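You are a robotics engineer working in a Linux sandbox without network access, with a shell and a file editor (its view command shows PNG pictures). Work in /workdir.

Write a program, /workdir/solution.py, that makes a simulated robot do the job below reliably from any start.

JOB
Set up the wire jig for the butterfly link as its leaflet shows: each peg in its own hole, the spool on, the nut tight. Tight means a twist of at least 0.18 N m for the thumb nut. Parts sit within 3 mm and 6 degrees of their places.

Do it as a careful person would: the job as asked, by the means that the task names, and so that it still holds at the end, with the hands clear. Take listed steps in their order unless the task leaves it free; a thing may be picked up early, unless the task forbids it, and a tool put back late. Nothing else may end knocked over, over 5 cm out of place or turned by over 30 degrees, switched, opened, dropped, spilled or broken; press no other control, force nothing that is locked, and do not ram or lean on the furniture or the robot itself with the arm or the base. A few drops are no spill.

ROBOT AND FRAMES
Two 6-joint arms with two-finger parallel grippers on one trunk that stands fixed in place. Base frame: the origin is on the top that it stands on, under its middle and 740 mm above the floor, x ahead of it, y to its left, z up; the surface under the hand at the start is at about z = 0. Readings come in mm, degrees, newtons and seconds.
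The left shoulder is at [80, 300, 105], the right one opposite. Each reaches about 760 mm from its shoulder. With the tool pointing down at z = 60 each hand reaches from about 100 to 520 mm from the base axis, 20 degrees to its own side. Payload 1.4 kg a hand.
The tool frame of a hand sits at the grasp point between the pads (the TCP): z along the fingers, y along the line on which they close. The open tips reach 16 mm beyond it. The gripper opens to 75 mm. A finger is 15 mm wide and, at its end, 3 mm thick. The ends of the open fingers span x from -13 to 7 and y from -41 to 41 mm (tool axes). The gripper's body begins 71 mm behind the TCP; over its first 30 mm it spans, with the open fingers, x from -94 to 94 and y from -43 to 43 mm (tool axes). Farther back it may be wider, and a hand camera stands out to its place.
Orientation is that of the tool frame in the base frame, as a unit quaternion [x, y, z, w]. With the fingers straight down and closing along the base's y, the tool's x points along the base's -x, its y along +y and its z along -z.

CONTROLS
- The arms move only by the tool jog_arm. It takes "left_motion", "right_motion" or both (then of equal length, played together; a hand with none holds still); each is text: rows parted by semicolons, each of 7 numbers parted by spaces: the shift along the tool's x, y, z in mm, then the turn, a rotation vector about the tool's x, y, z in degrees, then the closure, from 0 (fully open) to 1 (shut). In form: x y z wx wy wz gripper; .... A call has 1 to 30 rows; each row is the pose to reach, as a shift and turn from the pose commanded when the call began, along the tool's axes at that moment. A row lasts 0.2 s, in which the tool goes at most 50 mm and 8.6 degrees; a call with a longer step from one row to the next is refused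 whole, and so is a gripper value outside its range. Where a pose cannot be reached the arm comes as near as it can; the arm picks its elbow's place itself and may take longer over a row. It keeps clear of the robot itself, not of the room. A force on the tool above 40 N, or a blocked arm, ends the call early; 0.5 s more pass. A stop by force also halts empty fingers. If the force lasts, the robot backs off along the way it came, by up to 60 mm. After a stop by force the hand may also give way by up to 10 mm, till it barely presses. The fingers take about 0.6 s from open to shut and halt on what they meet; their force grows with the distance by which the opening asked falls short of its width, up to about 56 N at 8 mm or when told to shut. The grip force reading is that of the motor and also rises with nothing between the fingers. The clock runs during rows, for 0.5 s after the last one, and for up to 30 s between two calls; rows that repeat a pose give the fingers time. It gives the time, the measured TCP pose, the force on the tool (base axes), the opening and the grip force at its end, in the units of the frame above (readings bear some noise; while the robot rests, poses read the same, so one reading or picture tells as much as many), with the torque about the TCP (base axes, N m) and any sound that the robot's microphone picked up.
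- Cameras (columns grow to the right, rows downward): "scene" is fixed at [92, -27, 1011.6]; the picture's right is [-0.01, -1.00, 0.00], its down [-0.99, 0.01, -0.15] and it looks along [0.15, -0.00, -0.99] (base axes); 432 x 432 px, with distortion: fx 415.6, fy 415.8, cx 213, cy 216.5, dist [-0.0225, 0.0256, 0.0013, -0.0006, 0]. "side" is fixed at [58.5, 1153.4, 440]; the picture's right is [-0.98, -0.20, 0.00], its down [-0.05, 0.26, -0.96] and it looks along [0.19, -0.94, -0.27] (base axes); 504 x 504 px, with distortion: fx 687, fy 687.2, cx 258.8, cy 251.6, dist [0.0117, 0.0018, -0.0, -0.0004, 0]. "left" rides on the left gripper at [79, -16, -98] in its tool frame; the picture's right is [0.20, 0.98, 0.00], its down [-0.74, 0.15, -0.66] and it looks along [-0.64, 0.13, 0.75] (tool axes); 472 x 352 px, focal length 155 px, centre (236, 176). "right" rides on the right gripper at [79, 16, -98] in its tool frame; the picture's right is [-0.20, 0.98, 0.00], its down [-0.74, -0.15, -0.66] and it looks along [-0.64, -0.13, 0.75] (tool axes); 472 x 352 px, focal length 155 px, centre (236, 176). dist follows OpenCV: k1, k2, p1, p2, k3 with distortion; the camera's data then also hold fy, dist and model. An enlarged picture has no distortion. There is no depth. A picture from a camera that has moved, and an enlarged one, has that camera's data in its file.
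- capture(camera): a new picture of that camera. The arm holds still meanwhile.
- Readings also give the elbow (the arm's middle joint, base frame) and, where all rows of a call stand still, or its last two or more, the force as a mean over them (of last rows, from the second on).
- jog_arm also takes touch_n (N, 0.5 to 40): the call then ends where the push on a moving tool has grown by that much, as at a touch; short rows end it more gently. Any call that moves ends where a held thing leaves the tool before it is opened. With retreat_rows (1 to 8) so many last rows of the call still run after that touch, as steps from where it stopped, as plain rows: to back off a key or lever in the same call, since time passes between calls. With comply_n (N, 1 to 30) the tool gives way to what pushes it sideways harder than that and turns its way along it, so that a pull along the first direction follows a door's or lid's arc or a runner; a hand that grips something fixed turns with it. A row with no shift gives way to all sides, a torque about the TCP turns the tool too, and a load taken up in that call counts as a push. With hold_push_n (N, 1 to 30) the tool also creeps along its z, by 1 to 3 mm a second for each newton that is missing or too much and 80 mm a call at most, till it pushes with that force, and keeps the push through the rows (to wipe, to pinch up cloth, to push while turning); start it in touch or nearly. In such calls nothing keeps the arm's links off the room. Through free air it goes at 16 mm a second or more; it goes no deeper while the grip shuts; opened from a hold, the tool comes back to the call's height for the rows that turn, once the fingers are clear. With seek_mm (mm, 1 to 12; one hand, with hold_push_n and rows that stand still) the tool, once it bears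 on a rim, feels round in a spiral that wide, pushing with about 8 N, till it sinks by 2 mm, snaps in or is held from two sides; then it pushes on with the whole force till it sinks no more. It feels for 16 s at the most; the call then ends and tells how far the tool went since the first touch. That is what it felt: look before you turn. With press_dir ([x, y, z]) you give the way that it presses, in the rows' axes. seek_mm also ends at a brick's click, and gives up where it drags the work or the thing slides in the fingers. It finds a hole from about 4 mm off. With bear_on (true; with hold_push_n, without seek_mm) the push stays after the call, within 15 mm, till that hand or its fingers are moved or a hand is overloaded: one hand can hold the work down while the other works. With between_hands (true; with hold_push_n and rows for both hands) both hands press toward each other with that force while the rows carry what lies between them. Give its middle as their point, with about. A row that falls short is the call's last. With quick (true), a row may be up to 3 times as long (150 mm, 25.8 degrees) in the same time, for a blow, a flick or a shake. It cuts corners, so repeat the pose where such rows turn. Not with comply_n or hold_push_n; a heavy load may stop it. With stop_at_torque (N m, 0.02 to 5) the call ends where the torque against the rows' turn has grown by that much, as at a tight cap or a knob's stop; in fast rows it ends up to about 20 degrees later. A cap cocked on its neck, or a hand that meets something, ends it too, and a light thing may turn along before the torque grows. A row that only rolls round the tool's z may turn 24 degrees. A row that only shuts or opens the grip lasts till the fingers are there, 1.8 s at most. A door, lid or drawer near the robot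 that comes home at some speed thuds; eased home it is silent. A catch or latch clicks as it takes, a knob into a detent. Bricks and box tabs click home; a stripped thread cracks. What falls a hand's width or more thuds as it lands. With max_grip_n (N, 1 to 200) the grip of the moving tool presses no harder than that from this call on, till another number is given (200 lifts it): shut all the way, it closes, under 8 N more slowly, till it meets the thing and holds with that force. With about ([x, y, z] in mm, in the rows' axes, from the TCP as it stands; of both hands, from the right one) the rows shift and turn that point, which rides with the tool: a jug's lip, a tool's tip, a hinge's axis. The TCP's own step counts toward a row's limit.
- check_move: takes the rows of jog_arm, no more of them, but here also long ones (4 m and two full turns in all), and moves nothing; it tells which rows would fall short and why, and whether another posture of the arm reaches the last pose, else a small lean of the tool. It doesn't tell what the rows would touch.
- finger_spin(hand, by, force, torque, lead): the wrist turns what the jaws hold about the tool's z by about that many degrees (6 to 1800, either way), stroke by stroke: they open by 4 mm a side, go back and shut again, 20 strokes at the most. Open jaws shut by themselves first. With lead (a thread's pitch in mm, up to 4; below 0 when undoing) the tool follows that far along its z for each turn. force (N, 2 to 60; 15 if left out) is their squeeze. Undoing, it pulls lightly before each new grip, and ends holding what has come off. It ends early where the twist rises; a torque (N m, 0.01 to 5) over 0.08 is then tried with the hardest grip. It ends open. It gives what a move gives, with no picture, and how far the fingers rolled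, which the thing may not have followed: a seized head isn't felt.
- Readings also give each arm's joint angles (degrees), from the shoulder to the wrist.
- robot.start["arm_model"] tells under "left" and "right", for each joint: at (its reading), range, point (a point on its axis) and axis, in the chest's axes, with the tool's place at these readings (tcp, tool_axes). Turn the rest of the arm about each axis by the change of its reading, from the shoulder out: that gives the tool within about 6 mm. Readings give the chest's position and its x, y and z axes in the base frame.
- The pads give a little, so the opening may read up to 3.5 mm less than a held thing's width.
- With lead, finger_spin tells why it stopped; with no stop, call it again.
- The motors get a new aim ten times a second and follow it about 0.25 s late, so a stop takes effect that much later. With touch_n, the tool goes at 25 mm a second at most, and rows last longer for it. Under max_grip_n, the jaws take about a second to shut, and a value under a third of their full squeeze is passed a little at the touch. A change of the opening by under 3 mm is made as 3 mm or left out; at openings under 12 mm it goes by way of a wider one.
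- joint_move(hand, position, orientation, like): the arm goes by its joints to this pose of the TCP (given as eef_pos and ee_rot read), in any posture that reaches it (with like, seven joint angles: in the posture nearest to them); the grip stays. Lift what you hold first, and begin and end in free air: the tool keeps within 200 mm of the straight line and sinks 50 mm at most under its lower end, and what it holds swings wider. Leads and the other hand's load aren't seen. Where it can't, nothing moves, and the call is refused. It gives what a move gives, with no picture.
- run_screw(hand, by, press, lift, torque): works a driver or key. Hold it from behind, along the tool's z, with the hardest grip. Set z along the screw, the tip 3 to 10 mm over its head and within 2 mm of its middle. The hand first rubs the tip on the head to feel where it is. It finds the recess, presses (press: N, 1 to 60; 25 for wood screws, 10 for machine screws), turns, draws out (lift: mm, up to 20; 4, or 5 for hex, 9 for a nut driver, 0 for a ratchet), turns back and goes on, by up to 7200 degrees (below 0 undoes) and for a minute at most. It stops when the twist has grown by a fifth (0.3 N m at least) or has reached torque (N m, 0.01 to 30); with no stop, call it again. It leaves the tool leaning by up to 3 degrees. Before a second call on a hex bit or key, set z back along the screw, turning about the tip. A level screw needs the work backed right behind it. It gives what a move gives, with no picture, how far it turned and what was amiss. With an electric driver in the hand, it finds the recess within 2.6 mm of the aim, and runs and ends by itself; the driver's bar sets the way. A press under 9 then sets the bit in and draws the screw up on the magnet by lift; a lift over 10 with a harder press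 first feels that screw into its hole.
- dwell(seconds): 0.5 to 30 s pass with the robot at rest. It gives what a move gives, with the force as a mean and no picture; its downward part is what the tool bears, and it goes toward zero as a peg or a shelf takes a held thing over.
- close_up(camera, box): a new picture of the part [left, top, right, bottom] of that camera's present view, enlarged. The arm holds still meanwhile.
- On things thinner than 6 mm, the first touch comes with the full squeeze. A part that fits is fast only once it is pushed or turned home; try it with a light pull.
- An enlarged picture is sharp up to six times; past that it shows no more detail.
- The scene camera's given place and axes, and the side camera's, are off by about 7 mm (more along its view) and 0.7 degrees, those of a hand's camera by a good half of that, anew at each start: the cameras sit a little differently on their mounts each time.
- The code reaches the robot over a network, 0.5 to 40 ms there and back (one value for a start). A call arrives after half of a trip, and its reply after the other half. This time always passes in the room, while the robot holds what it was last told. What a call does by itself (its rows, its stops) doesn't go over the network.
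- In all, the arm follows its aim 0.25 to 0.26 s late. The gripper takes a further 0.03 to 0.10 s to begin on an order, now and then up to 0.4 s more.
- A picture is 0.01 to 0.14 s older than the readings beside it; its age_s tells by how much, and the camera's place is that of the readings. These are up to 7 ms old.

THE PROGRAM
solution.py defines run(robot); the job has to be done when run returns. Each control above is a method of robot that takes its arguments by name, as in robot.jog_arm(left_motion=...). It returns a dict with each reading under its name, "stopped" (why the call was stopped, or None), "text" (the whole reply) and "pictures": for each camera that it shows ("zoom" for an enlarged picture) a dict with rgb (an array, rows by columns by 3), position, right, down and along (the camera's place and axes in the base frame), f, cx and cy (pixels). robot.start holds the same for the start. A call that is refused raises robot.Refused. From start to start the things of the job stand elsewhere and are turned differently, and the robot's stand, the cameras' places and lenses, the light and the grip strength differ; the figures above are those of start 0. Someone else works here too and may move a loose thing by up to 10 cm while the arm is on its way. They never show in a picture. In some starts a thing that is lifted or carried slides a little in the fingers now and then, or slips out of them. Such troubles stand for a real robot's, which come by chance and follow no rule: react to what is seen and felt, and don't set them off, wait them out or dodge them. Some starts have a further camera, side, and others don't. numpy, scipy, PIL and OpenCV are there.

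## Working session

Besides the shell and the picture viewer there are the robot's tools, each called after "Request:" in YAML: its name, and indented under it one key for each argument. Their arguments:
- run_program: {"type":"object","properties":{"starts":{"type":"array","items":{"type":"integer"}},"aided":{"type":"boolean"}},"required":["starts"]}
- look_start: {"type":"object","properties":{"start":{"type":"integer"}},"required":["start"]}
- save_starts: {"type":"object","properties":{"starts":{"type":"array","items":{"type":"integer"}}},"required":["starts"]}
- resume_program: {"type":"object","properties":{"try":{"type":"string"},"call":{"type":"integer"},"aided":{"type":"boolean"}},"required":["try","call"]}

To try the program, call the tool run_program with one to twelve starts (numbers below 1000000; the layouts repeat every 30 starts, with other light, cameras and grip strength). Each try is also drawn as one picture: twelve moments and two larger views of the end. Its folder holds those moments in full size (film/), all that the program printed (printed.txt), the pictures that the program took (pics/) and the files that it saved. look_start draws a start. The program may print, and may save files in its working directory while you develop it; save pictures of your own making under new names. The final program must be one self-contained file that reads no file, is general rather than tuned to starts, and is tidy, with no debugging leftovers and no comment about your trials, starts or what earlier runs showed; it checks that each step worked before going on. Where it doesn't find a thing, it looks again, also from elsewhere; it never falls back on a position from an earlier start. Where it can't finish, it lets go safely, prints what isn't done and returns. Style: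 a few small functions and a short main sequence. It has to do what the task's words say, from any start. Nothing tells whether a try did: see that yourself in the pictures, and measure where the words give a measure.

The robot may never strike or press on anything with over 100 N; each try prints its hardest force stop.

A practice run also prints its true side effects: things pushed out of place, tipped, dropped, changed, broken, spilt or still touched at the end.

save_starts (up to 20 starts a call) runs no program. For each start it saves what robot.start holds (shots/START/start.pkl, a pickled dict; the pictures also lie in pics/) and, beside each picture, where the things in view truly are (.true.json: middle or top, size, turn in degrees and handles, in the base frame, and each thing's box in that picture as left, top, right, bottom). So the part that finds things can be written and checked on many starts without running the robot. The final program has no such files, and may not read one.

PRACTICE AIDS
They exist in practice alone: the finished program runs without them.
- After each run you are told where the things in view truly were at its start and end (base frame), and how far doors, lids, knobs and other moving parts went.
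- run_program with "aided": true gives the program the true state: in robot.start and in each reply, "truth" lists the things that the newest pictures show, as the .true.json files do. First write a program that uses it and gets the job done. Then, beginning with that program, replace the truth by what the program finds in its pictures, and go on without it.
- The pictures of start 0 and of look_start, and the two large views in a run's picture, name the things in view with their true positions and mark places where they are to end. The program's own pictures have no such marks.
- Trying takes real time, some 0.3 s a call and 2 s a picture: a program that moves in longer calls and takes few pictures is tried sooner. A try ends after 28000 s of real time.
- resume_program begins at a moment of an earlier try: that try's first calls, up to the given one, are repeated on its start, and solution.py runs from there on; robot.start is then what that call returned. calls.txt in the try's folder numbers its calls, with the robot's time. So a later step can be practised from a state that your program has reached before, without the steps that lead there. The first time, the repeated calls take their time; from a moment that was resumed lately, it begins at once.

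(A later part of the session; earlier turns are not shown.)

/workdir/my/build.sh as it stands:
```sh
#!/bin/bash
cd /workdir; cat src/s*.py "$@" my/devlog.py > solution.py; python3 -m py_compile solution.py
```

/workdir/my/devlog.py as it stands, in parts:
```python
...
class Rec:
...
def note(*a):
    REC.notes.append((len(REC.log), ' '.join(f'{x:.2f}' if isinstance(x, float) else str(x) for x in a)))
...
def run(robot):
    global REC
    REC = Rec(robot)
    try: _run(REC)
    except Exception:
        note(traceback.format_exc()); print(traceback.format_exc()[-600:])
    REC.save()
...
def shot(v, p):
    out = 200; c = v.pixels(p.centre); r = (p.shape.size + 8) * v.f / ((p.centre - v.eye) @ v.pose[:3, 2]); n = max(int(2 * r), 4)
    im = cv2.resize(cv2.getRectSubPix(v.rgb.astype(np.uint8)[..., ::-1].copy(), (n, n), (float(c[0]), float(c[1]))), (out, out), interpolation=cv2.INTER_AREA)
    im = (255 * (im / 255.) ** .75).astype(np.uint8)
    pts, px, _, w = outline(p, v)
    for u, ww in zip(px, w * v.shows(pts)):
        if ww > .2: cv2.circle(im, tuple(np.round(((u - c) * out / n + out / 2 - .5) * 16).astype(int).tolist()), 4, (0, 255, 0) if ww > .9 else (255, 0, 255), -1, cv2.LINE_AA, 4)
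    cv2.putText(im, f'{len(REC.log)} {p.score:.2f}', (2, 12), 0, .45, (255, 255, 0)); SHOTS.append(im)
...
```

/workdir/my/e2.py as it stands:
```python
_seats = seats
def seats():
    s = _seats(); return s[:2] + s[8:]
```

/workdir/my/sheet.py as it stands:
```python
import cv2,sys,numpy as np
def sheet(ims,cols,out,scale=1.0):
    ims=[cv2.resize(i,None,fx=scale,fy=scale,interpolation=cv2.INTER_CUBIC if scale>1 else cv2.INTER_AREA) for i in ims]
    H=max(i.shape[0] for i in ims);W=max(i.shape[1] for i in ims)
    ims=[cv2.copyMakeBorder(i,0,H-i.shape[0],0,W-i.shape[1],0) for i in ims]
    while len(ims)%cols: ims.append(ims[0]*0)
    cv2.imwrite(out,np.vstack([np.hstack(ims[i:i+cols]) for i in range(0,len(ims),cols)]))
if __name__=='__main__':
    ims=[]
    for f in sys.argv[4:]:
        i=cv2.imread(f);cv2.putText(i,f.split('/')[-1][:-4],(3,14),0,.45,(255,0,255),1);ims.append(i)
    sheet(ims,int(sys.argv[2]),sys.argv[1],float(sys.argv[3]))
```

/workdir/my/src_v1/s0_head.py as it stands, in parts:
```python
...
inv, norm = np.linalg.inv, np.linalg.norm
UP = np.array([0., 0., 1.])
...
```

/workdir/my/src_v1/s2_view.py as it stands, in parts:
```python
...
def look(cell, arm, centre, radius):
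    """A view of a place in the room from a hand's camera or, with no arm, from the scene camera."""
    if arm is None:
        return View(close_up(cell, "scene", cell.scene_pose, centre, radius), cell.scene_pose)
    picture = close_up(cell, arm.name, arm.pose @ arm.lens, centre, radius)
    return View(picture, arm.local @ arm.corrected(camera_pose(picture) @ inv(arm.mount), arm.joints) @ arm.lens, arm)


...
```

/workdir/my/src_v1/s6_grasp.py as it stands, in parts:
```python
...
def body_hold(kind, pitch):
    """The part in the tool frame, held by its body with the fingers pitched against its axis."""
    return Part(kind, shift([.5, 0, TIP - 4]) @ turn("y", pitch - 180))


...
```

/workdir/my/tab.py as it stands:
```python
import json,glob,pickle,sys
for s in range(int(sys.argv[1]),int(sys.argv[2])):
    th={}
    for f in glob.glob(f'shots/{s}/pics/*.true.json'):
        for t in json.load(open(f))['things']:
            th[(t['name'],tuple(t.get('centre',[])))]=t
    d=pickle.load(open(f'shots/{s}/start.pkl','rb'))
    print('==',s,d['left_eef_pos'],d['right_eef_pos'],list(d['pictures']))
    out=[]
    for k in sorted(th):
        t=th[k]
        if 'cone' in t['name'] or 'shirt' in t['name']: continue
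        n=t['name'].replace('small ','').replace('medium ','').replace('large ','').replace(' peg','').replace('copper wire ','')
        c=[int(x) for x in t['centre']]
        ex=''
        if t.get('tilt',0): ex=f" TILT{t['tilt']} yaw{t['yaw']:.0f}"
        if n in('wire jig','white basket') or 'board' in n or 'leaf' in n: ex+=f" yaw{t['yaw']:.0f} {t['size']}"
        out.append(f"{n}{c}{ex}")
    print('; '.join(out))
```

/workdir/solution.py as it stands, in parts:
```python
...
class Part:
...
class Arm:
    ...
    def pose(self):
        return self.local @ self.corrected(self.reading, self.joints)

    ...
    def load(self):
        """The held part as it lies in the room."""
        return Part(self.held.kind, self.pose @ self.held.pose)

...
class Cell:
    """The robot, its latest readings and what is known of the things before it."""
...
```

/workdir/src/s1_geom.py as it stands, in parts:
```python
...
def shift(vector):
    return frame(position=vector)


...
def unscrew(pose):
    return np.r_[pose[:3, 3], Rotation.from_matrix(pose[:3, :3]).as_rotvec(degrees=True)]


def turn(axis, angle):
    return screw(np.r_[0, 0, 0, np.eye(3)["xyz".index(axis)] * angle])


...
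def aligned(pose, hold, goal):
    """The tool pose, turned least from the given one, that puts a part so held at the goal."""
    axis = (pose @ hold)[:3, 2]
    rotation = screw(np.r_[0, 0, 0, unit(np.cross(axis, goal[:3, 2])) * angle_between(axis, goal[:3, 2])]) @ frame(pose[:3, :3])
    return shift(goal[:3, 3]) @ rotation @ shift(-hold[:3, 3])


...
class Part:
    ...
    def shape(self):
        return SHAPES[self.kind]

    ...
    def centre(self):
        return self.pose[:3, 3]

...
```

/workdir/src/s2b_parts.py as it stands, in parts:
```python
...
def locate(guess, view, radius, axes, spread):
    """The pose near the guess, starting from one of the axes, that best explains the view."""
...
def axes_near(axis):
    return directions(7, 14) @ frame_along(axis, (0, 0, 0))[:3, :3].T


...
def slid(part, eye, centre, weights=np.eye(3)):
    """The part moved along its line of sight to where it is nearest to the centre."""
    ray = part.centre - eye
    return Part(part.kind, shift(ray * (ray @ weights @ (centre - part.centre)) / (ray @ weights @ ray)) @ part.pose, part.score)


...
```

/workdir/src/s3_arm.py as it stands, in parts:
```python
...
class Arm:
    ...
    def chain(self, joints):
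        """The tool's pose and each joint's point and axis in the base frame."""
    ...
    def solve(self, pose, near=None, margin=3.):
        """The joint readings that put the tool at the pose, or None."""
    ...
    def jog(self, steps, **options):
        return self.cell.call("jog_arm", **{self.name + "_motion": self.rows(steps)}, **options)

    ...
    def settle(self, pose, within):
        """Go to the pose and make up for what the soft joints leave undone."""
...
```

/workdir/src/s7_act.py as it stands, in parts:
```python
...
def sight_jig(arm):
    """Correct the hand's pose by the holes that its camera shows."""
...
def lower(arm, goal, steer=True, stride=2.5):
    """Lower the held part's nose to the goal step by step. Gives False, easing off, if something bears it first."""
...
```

View /workdir/runs/013_start0/shots0.jpg

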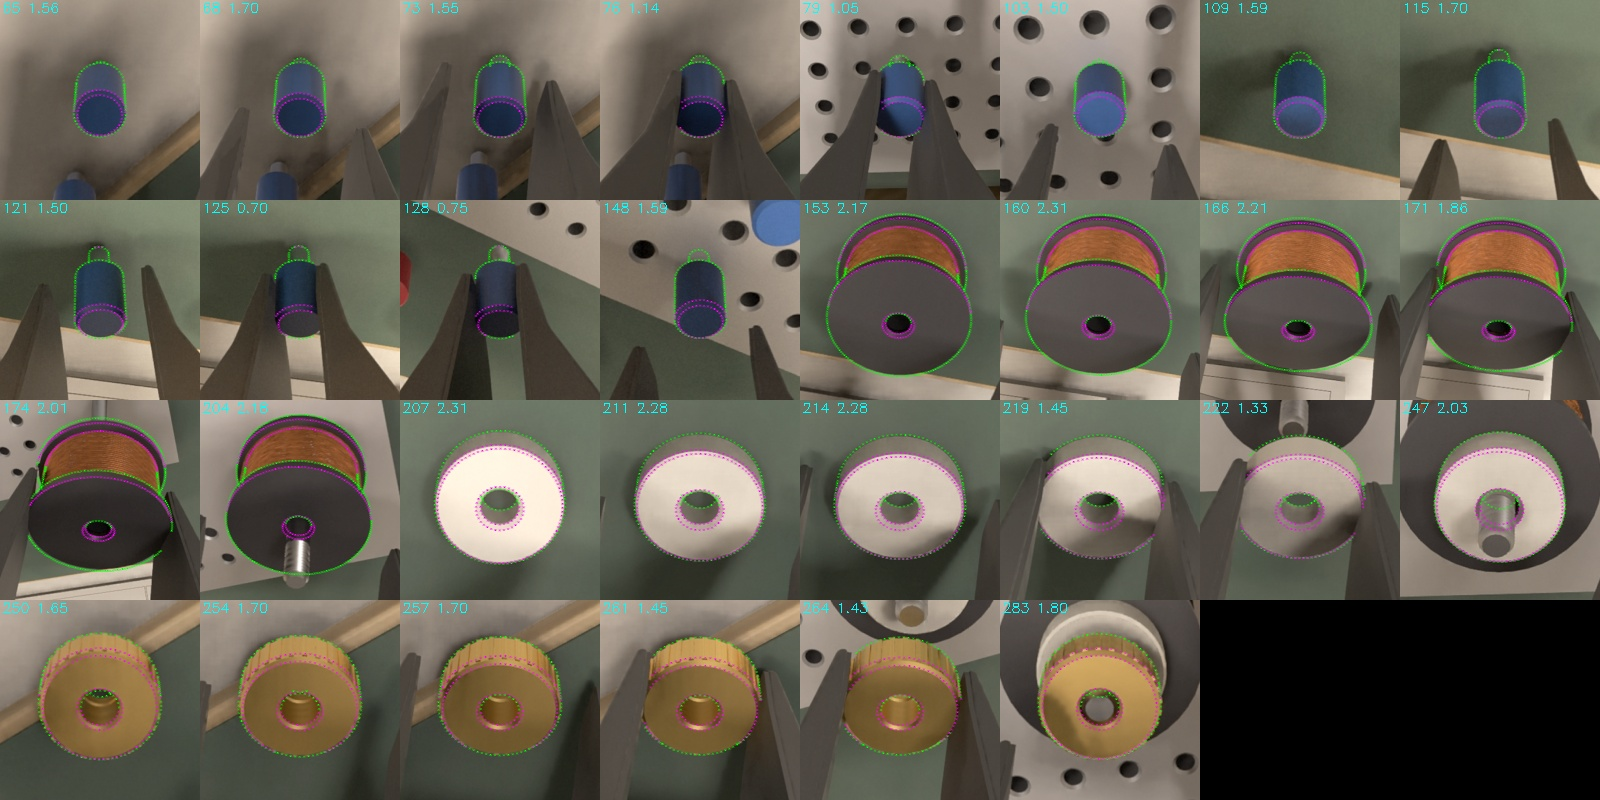

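```bash
cd /workdir && cat >> my/devlog.py <<'EOF'
def freeze(cell):
    P = lambda p: None if p is None else (p.kind, p.pose.copy(), p.score, p.fitted)
    return dict(cell={k: copy.deepcopy(v) for k, v in vars(cell).items() if k not in ('robot', 'state', 'parts', 'arms')}, parts=[P(p) for p in cell.parts],
                arms=[({k: copy.deepcopy(v) for k, v in vars(a).items() if k not in ('cell', 'held')}, P(a.held)) for a in cell.arms])
def thaw(robot, run, call):
    live = robot.start
    robot.start = pickle.load(open(f'/workdir/runs/{run}/head.pkl', 'rb'))[0]
    d = pickle.load(open(f'/workdir/runs/{run}/points.pkl', 'rb'))[call]
    cell = Cell(robot); cell.state = live if 'left_eef_pos' in live else robot.dwell(seconds=.5)
    vars(cell).update(d['cell']); cell.parts = [Part(*p) for p in d['parts']]
    for a, (v, h) in zip(cell.arms, d['arms']): vars(a).update(v); a.held = h and Part(*h)
    return cell
POINTS = {}
_call = Cell.call
def call(self, control, **arguments):
    POINTS[len(REC.log)] = freeze(self)
    return _call(self, control, **arguments)
Cell.call = call
_save2 = Rec.save
def save(s):
    _save2(s); pickle.dump(POINTS, open('points.pkl', 'wb'))
Rec.save = save
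EOF
my/build.sh my/e2.py; cat > my/t3.py <<'EOF'
import sys,os,pickle,glob
ns={};exec(compile(open('/workdir/solution.py').read(),'solution.py','exec'),globals())
class Replay:
    class Refused(Exception): pass
    def __init__(s,d):
        s.start=pickle.load(open(d+'/head.pkl','rb'))[0];s.log=[x for f in sorted(glob.glob(d+'/log[0-9]*.pkl')) for x in pickle.load(open(f,'rb'))];s.i=0
    def __getattr__(s,name):
        def f(**k):
            n,kk,r=s.log[s.i];s.i+=1
            assert n==name,(s.i,n,name)
            return r
        return f
os.makedirs('/tmp/rp',exist_ok=True);os.chdir('/tmp/rp')
import time;t=time.time();run(Replay('/workdir/runs/'+sys.argv[1]));print(time.time()-t)
os.system(f'cp points.pkl /workdir/runs/{sys.argv[1]}/')
EOF
python3 my/t3.py 013_start0; df -h /workdir | tail -1; du -sh runs
```

```text
53.530844926834106
/dev/vda        252G  2.5G   79G   3% /
732M	runs
```

```bash
cd /workdir && cat > my/e3.py <<'EOF'
def turned(pose, centre, angle):
    """The pose turned clockwise about the upright through the centre."""
    return shift(centre) @ turn("z", -angle) @ shift(-centre) @ pose

def roll(arm, centre, angle, pace=7.5, **options):
    joints, steps = arm.joints, []
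    for part_way in np.linspace(0, angle, int(np.ceil(abs(angle) / pace)) + 1)[1:]:
        joints = arm.solve(inv(arm.local) @ turned(arm.pose, centre, part_way), joints)
        steps.append(unscrew(inv(arm.reading) @ arm.chain(joints)[0]))
    return arm.jog(steps + steps[-1:] * 2, **options)

def run(robot):
    cell = thaw(robot, '013_start0', 276); arm = cell.arms[0]; seat = seats()[-1]
    lower(arm, seat.nose, steer=False, stride=2)
    note('borne', arm.load.nose - seat.nose)
    def st(tag, r): note(tag, f"t={r['time']:.0f}", 'tcp', arm.pose[:3, 3] - seat.centre, 'j6', arm.joints[5], 'F', arm.force, 'M', r['left_moment'], 'open', arm.opening, r['left_gripper_force'], r['stopped'])
    st('first', roll(arm, arm.load.centre, 80, stop_at_torque=.2))
    hold = body_hold('nut', 0); arm.held = None
    grip = aligned(turned(arm.pose, seat.centre, -160), hold.pose, seat.pose)
    for k in range(18):
        arm.grip(38)
        roll(arm, seat.centre, arm.joints[5])
        sight_jig(arm)
        view = look(arm.cell, arm, seat.centre, seat.shape.size + 15)
        seen = slid(locate(seat, view, 12, axes_near(UP), [3, 3, 3, 3, 3, 3]), view.eye, seat.centre, np.diag([1, 1, 0]))
        note('nut', seen.centre - seat.centre, seen.tilt, seen.score); shot(view, seen)
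        roll(arm, seat.centre, -80)
        view = look(arm.cell, arm, seat.centre, seat.shape.size + 15)
        seen = slid(locate(seat, view, 12, axes_near(UP), [3, 3, 3, 3, 3, 3]), view.eye, seen.centre, np.diag(UP))
        note('nut', seen.centre - seat.centre, seen.tilt, seen.score); shot(view, seen)
        arm.settle(aligned(grip, hold.pose, shift(seen.centre - UP)), 1)
        st('shut', arm.grip(0, max_grip_n=15))
        r = roll(arm, seen.centre, 160, stop_at_torque=.15)
        st('stroke', r)
        if r['stopped']: break
    st('dwell', cell.call('dwell', seconds=.5))
    st('hard', arm.grip(0, max_grip_n=200))
    for k in range(25):
        r = roll(arm, seen.centre, 2); st('tight', r)
        if abs(r['left_moment'][2]) > .4: break
    st('open', arm.grip(38))
EOF
my/build.sh my/e3.py
```

```text
(no output)
```

Request:
resume_program:
  try: "013_start0"
  call: 276
  aided: true

```text
start 0: the program ran to its end; ended at 597 s after 169 calls; force stops 0; side effects: none; picture: runs/014_start0/film.png
truly, at the start (base frame, mm): small blue peg middle [166.0, -132.0, 15.0], turned -131.0 degrees; small blue peg middle [197.0, 52.0, 15.0], turned 40.0 degrees; small blue peg middle [436.0, -78.0, 25.0], turned -22.0 degrees; small blue peg middle [178.0, 88.0, 15.0], turned 149.0 degrees; medium red peg middle [392.0, 26.0, 25.0], turned 8.0 degrees; medium red peg middle [429.0, -171.0, 25.0], turned 71.0 degrees; large yellow peg middle [238.0, -253.0, 15.0], turned 32.0 degrees; large yellow peg middle [445.0, -10.0, 25.0], turned 154.0 degrees; copper wire spool middle [446.0, 221.0, 25.0], turned 96.0 degrees; brake collar middle [293.0, 279.0, 15.0], turned -116.0 degrees; thumb nut middle [226.0, 271.0, 17.0],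 turned -6.0 degrees; teal t-shirt middle [308.0, -470.0, 36.0], its own corners (two of the hem, then the upper outer ends) [[307.0, -549.0, 5.0], [304.0, -476.0, 5.0], [410.0, -427.0, 5.0], [228.0, -519.0, 5.0]], the middle of its top edge [337.0, -387.0, 9.0], 20% lying open; white basket middle [317.0, -473.0, 43.0], turned -4.0 degrees; wire jig middle [300.0, 82.0, 46.0], turned -94.0 degrees; short white ring cone middle [638.0, -325.0, 28.0], turned -94.0 degrees; tall white ring cone middle [671.0, -282.0, 40.0], turned -94.0 degrees
truly, at the end (base frame, mm): small blue peg middle [166.0, -132.0, 15.0], turned -131.0 degrees; small blue peg middle [197.0, 52.0, 15.0], turned 40.0 degrees; small blue peg middle [334.0, 47.0, 32.0], turned -7.0 degrees; small blue peg middle [298.0, 50.0, 32.0], turned 103.0 degrees; medium red peg middle [392.0, 26.0, 25.0], turned 8.0 degrees; medium red peg middle [429.0, -171.0, 25.0], turned 71.0 degrees; large yellow peg middle [238.0, -253.0, 15.0], turned 32.0 degrees; large yellow peg middle [445.0, -10.0, 25.0], turned 154.0 degrees; copper wire spool middle [306.0, 154.0, 43.0], turned 66.0 degrees; brake collar middle [306.0, 154.0, 62.0], turned -130.0 degrees; thumb nut middle [306.0, 154.0, 74.0], turned -1.0 degrees; wire jig middle [300.0, 82.0, 46.0], turned -94.0 degrees; green project board middle [349.0, 71.0, 13.0], turned -94.0 degrees; teal t-shirt middle [308.0, -470.0, 36.0], its own corners (two of the hem, then the upper outer ends) [[307.0, -549.0, 5.0], [304.0, -476.0, 5.0], [410.0, -427.0, 5.0], [228.0, -519.0, 5.0]], the middle of its top edge [337.0, -387.0, 9.0], 20% lying open; white basket middle [317.0, -473.0, 43.0], turned -4.0 degrees; wire jig leaflet middle [616.0, 45.0, 133.0],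 turned -93.0 degrees
```

```bash
cd /workdir; ls runs | tail -2; cat runs/014*/notes.txt | cut -c1-200
```

```text
013_start7
014_start0
1   down [-0.37 -0.63  9.59] lag 1.78 [1.44 0.91 8.2 ] None
2   down [ 0.19 -1.04  9.3 ] lag 3.50 [ 1.73  2.43 12.5 ] None
3 borne [-0.13 -0.75  9.63]
4 first t=329 tcp [-0.93  1.8  21.07] j6 -73.80 F [ 3.08 -0.98  9.1 ] M [-0.14, 0.0, 0.04] open 24.90 32.90 None
7 jig 29 [ 0.05 -0.1   0.52 -0.03 -0.11 -0.19]
8 nut [ 0.01 -0.01  7.53] 0.42 1.55
10 nut [ 1.11 -1.21  7.53] 0.10 1.71
12 shut t=340 tcp [ 0.79 -0.52 19.38] j6 70.50 F [-0.13  0.39  0.3 ] M [-0.04, -0.04, -0.05] open 23.60 13.30 None
13 stroke t=345 tcp [ 2.44  0.21 19.45] j6 -71.60 F [ 1.22 -0.21  5.2 ] M [-0.08, -0.07, 0.05] open 23.60 13.80 None
16 jig 29 [-0.27  0.04 -0.28 -0.1  -0.   -0.  ]
17 nut [ 0.05 -0.02  7.2 ] 0.50 1.53
19 nut [ 0.69 -1.1   7.2 ] 0.43 1.78
23 shut t=358 tcp [ 1.5  -0.63 18.82] j6 70.60 F [-2.22 -1.16 -1.2 ] M [-0.08, -0.04, -0.05] open 25.20 13.10 None
24 stroke t=364 tcp [ 2.69  0.2  19.36] j6 -72.40 F [ 1.2  -0.01  0.8 ] M [-0.02, -0.12, 0.08] open 25.20 13.10 None
27 jig 29 [ 0.47 -0.35  0.13  0.15  0.07  0.08]
28 nut [ 0.07 -0.03  6.53] 0.57 1.54
30 nut [ 0.7  -1.26  6.53] 0.48 1.72
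34 shut t=377 tcp [ 0.65 -0.45 17.88] j6 70.60 F [ 0.15 -2.09 -0.7 ] M [-0.02, -0.11, 0.04] open 23.60 15.50 None
35 stroke t=382 tcp [ 4.14 -0.4  18.98] j6 -72.70 F [ 0.73  0.96 -0.5 ] M [0.03, -0.14, 0.05] open 23.60 15.20 None
38 jig 28 [ 0.5  -0.26  0.01  0.02  0.01 -0.1 ]
39 nut [-0.01  0.    5.96] 0.24 1.58
41 nut [ 0.53 -1.59  5.96] 0.42 1.75
46 shut t=396 tcp [ 0.15 -0.76 17.17] j6 70.90 F [-0.93 -0.97  0.5 ] M [-0.01, -0.01, 0.01] open 25.20 13.60 None
47 stroke t=402 tcp [ 4.   -0.84 17.6 ] j6 -72.40 F [1.5  0.11 1.4 ] M [-0.06, -0.12, 0.03] open 25.20 13.10 None
50 jig 28 [-0.13  0.07 -0.06  0.02 -0.03 -0.02]
51 nut [ 0.04 -0.02  5.42] 0.42 1.62
53 nut [ 0.56 -1.27  5.42] 0.55 1.84
58 shut t=416 tcp [-0.14 -0.4  16.05] j6 70.80 F [-0.41  0.07 -0.6 ] M [-0.02, 0.03, -0.02] open 23.60 11.40 None
59 stroke t=421 tcp [ 4.39 -1.09 16.87] j6 -72.20 F [ 0.82  1.16 -0.3 ] M [-0.03, -0.07, 0.06] open 23.60 11.50 None
62 jig 29 [ 0.09  0.2   0.02 -0.04  0.   -0.02]
63 nut [ 0.01 -0.    4.82] 0.48 1.67
65 nut [ 0.35 -1.24  4.82] 0.41 1.84
69 shut t=434 tcp [-0.7   0.19 16.41] j6 70.70 F [-1.69 -1.53  1.2 ] M [-0.01, -0.04, -0.03] open 25.20 13.40 None
70 stroke t=440 tcp [ 4.3  -0.82 17.35] j6 -72.50 F [0.64 0.85 1.6 ] M [-0.04, -0.1, 0.04] open 25.20 13.30 None
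73 jig 29 [ 0.06 -0.13 -0.21 -0.03  0.01  0.03]
74 nut [ 0.07 -0.03  4.39] 0.58 1.71
76 nut [ 0.28 -1.43  4.39] 0.43 1.88
79 shut t=452 tcp [ 0.53 -1.45 15.39] j6 71.10 F [-0.46 -0.63  0.1 ] M [-0.01, 0.06, -0.03] open 23.80 12.00 None
80 stroke t=457 tcp [ 2.69 -0.67 16.3 ] j6 -72.90 F [1.38 0.3  0.  ] M [-0.05, -0.13, 0.05] open 23.60 11.90 None
83 jig 28 [ 0.1  -0.16 -0.01  0.04  0.08  0.01]
84 nut [-0.07  0.03  3.83] 1.37 1.65
86 nut [ 0.45 -1.84  3.83] 0.75 1.82
90 shut t=470 tcp [ 0.62 -1.72 14.83] j6 70.60 F [-0.15 -2.12 -0.9 ] M [-0.03, -0.09, -0.03] open 25.20 14.30 None
91 stroke t=475 tcp [ 2.52 -1.   15.22] j6 -73.10 F [1.58 0.31 3.3 ] M [0.0, -0.1, 0.05] open 25.20 13.70 None
94 jig 27 [ 0.03  0.1  -0.1  -0.06 -0.02  0.04]
95 nut [ 0.03 -0.01  3.19] 0.51 1.70
97 nut [-0.09 -1.58  3.19] 0.40 1.86
101 shut t=488 tcp [-0.61 -0.32 14.92] j6 70.50 F [0.3  0.02 1.4 ] M [-0.01, 0.02, -0.02] open 23.40 14.90 None
102 stroke t=494 tcp [ 4.64 -1.61 15.85] j6 -72.40 F [ 0.85  0.76 -0.1 ] M [-0.04, -0.14, 0.06] open 23.40 14.40 None
105 jig 28 [-0.25  0.28  0.35  0.05 -0.03  0.  ]
106 nut [ 0.1  -0.04  2.73] 0.29 1.71
108 nut [ 0.44 -1.54  2.73] 0.42 1.91
112 shut t=507 tcp [ 0.55 -0.97 13.35] j6 70.90 F [ 0.04  0.9  -0.9 ] M [-0.02, 0.01, -0.02] open 25.30 10.40 None
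113 stroke t=512 tcp [ 2.96 -0.88 14.16] j6 -72.90 F [1.86 0.64 0.5 ] M [-0.04, -0.08, 0.03] open 25.30 11.00 None
116 jig 28 [-0.16 -0.34 -0.15 -0.02 -0.02 -0.  ]
117 nut [ 0.19 -0.07  2.08] 0.59 1.63
119 nut [ 0.48 -1.54  2.08] 0.43 1.78
124 shut t=526 tcp [-0.19 -0.85 14.53] j6 70.80 F [0.8  0.06 0.4 ] M [0.02, -0.05, -0.02] open 23.50 14.80 None
125 stroke t=531 tcp [ 3.99 -0.93 14.97] j6 -72.20 F [0.46 0.53 1.2 ] M [-0.05, -0.16, 0.04] open 23.50 15.00 None
128 jig 27 [-0.07  0.24  0.12 -0.01  0.07  0.  ]
129 nut [ 0.05 -0.02  1.63] 0.59 1.62
131 nut [ 0.51 -1.31  1.63] 0.35 1.89
135 shut t=544 tcp [ 0.15 -0.38 12.12] j6 70.80 F [-1.13 -2.39 -0.4 ] M [-0.04, -0.07, -0.01] open 25.20 14.70 None
136 stroke t=550 tcp [ 2.66  0.09 12.52] j6 -72.40 F [ 0.83 -0.44  0.7 ] M [-0.04, -0.13, 0.06] open 25.20 14.90 None
139 jig 29 [ 0.09 -0.14 -0.34 -0.01 -0.    0.  ]
140 nut [ 0.03 -0.01  1.26] 0.85 1.64
142 nut [ 0.36 -1.43  1.26] 0.09 1.77
146 shut t=563 tcp [-0.18 -0.19 12.44] j6 71.10 F [ 0.31 -0.18  0.9 ] M [-0.02, -0.08, -0.08] open 23.60 15.50 None
147 stroke t=568 tcp [ 3.84 -0.52 12.81] j6 -72.40 F [ 1.62 -0.28  1.1 ] M [-0.03, -0.14, 0.06] open 23.60 15.40 None
150 jig 29 [ 0.06  0.16  0.21  0.05 -0.01  0.07]
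151 nut [-0.    0.    0.56] 0.37 1.65
153 nut [ 0.25 -1.58  0.56] 0.77 1.77
158 shut t=582 tcp [-0.05 -0.51 11.49] j6 70.70 F [-1.5  -0.11  0.3 ] M [-0.01, -0.05, 0.01] open 25.20 13.50 None
159 stroke t=585 tcp [ 0.24 -1.3  12.25] j6 12.10 F [0.11 1.31 1.2 ] M [-0.03, -0.05, -0.26] open 23.90 13.50 stopped in row 11 (left hand): the torque grew by the amount asked; the commanded pose is 
160 dwell t=586 tcp [ 0.42 -1.29 12.26] j6 13.00 F [0.36 1.93 1.6 ] M [-0.01, 0.02, -0.19] open 23.60 12.60 None
161 hard t=588 tcp [ 0.63 -1.48 12.14] j6 13.30 F [-2.14 -0.96  0.1 ] M [-0.18, 0.01, -0.12] open 23.20 53.90 None
162 tight t=589 tcp [ 0.75 -1.67 12.13] j6 13.20 F [-1.41 -2.71 -0.3 ] M [-0.21, -0.03, -0.01] open 23.20 53.90 None
163 tight t=590 tcp [ 1.33 -2.05 12.23] j6 12.40 F [-1.02 -2.58  0.2 ] M [-0.09, -0.07, 0.11] open 23.20 53.60 None
164 tight t=591 tcp [ 1.72 -2.42 11.92] j6 11.60 F [-2.51  0.02  0.3 ] M [-0.02, 0.08, 0.29] open 23.10 53.50 None
165 tight t=592 tcp [ 1.72 -2.44 11.93] j6 10.00 F [-2.62 -1.19  0.2 ] M [-0.25, 0.01, 0.31] open 23.10 53.90 None
166 tight t=593 tcp [ 1.8  -2.45 11.93] j6 8.40 F [-2.36 -0.67 -0.1 ] M [-0.26, 0.06, 0.34] open 23.10 53.50 None
167 tight t=594 tcp [ 1.8  -2.48 11.94] j6 6.90 F [-2.4  -0.07 -0.5 ] M [-0.23, 0.17, 0.38] open 23.10 53.20 None
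168 tight t=596 tcp [ 1.58 -2.39 12.06] j6 5.30 F [-1.26  0.81 -0.1 ] M [-0.08, 0.12, 0.44] open 23.10 53.70 None
169 open t=597 tcp [ 1.13 -2.05 12.26] j6 3.50 F [-0.53  0.46 -0.1 ] M [0.02, 0.06, 0.03] open 38.10 0.10 None
```

```bash
cd /workdir && python3 - <<'EOF'
exec(open('/workdir/my/off.py').read())
rb=Replay('014_start0')
keys=set()
for n,k,r in rb.log: keys|=set(r)
print(keys)
r=rb.log[-1][2];print([t for t in (r['truth'] if isinstance(r['truth'],list) else r['truth']['things']) if 'nut' in str(t)])
print(rb.log[6][2]['pictures']['zoom']['rgb'].shape)
EOF
python3 my/tab.py 0 2 | head -40
```

```text
{'right_mean force', 'left_moment', 'left_gripper_force', 'right_opening', '5.36 times; it has an f, cx and cy of its own', '5.24 times; it has an f, cx and cy of its own', 'chest position', 'truth', 'left_opening', 'right_ee_rot', '3.59 times; it has an f, cx and cy of its own', 'time', 'right_moment', 'right_ft_force', 'right_joint angles', '5.68 times; it has an f, cx and cy of its own', '3.67 times; it has an f, cx and cy of its own', "left joints allow a turn about the tool's z of", '3.70 times; it has an f, cx and cy of its own', '5.30 times; it has an f, cx and cy of its own', 'left_ee_rot', 'left_mean force', 'pictures', '5.41 times; it has an f, cx and cy of its own', '5.25 times; it has an f, cx and cy of its own', 'stopped', 'chest axes', '5.59 times; it has an f, cx and cy of its own', 'right_elbow', '5.55 times; it has an f, cx and cy of its own', 'left_elbow', 'right_gripper_force', 'left_eef_pos', 'left_joint angles', '3.63 times; it has an f, cx and cy of its own', '5.50 times; it has an f, cx and cy of its own', 'right_eef_pos', '3.66 times; it has an f, cx and cy of its own', 'left_ft_force', '5.33 times; it has an f, cx and cy of its own', '5.49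 times; it has an f, cx and cy of its own', '5.62 times; it has an f, cx and cy of its own', 'stopped in row 11 (left hand)', 'text'}
[{'name': 'thumb nut', 'centre': [306.0, 154.0, 74.0], 'size': [26.0, 26.0, 14.0], 'yaw': -1.0, 'tilt': 0, 'foot_top_z': [67.0, 81.0]}]
(352, 472, 3)
== 0 [399.8, 296.1, 129.9] [399.4, -297.1, 130.6] ['scene', 'right', 'left', 'side']
brake collar[293, 279, 15]; spool[446, 221, 25]; yellow[238, -253, 15] TILT180 yaw32; yellow[445, -10, 25]; red[392, 26, 25]; red[429, -171, 25]; blue[166, -132, 15]; blue[178, 88, 15]; blue[197, 52, 15]; blue[436, -78, 25]; thumb nut[226, 271, 17]; white basket[317, -473, 43] yaw-4 [300.0, 240.0, 85.0]; wire jig[300, 82, 46] yaw-94 [215.0, 112.0, 72.0]
== 1 [399.8, 296.4, 124.4] [399.4, -296.6, 130.6] ['scene', 'right', 'left', 'side']
brake collar[294, 231, 15]; spool[369, 190, 25]; green project board[341, -7, 13] yaw-86 [520.0, 280.0, 25.0]; yellow[226, -303, 15]; yellow[419, 9, 25]; red[448, -246, 20] TILT90 yaw99; red[476, -127, 25]; blue[162, -128, 15]; blue[197, -189, 15]; blue[235, -233, 25]; blue[431, 82, 25]; thumb nut[200, 141, 17]; white basket[380, -551, 43] yaw4 [300.0, 240.0, 85.0]
```

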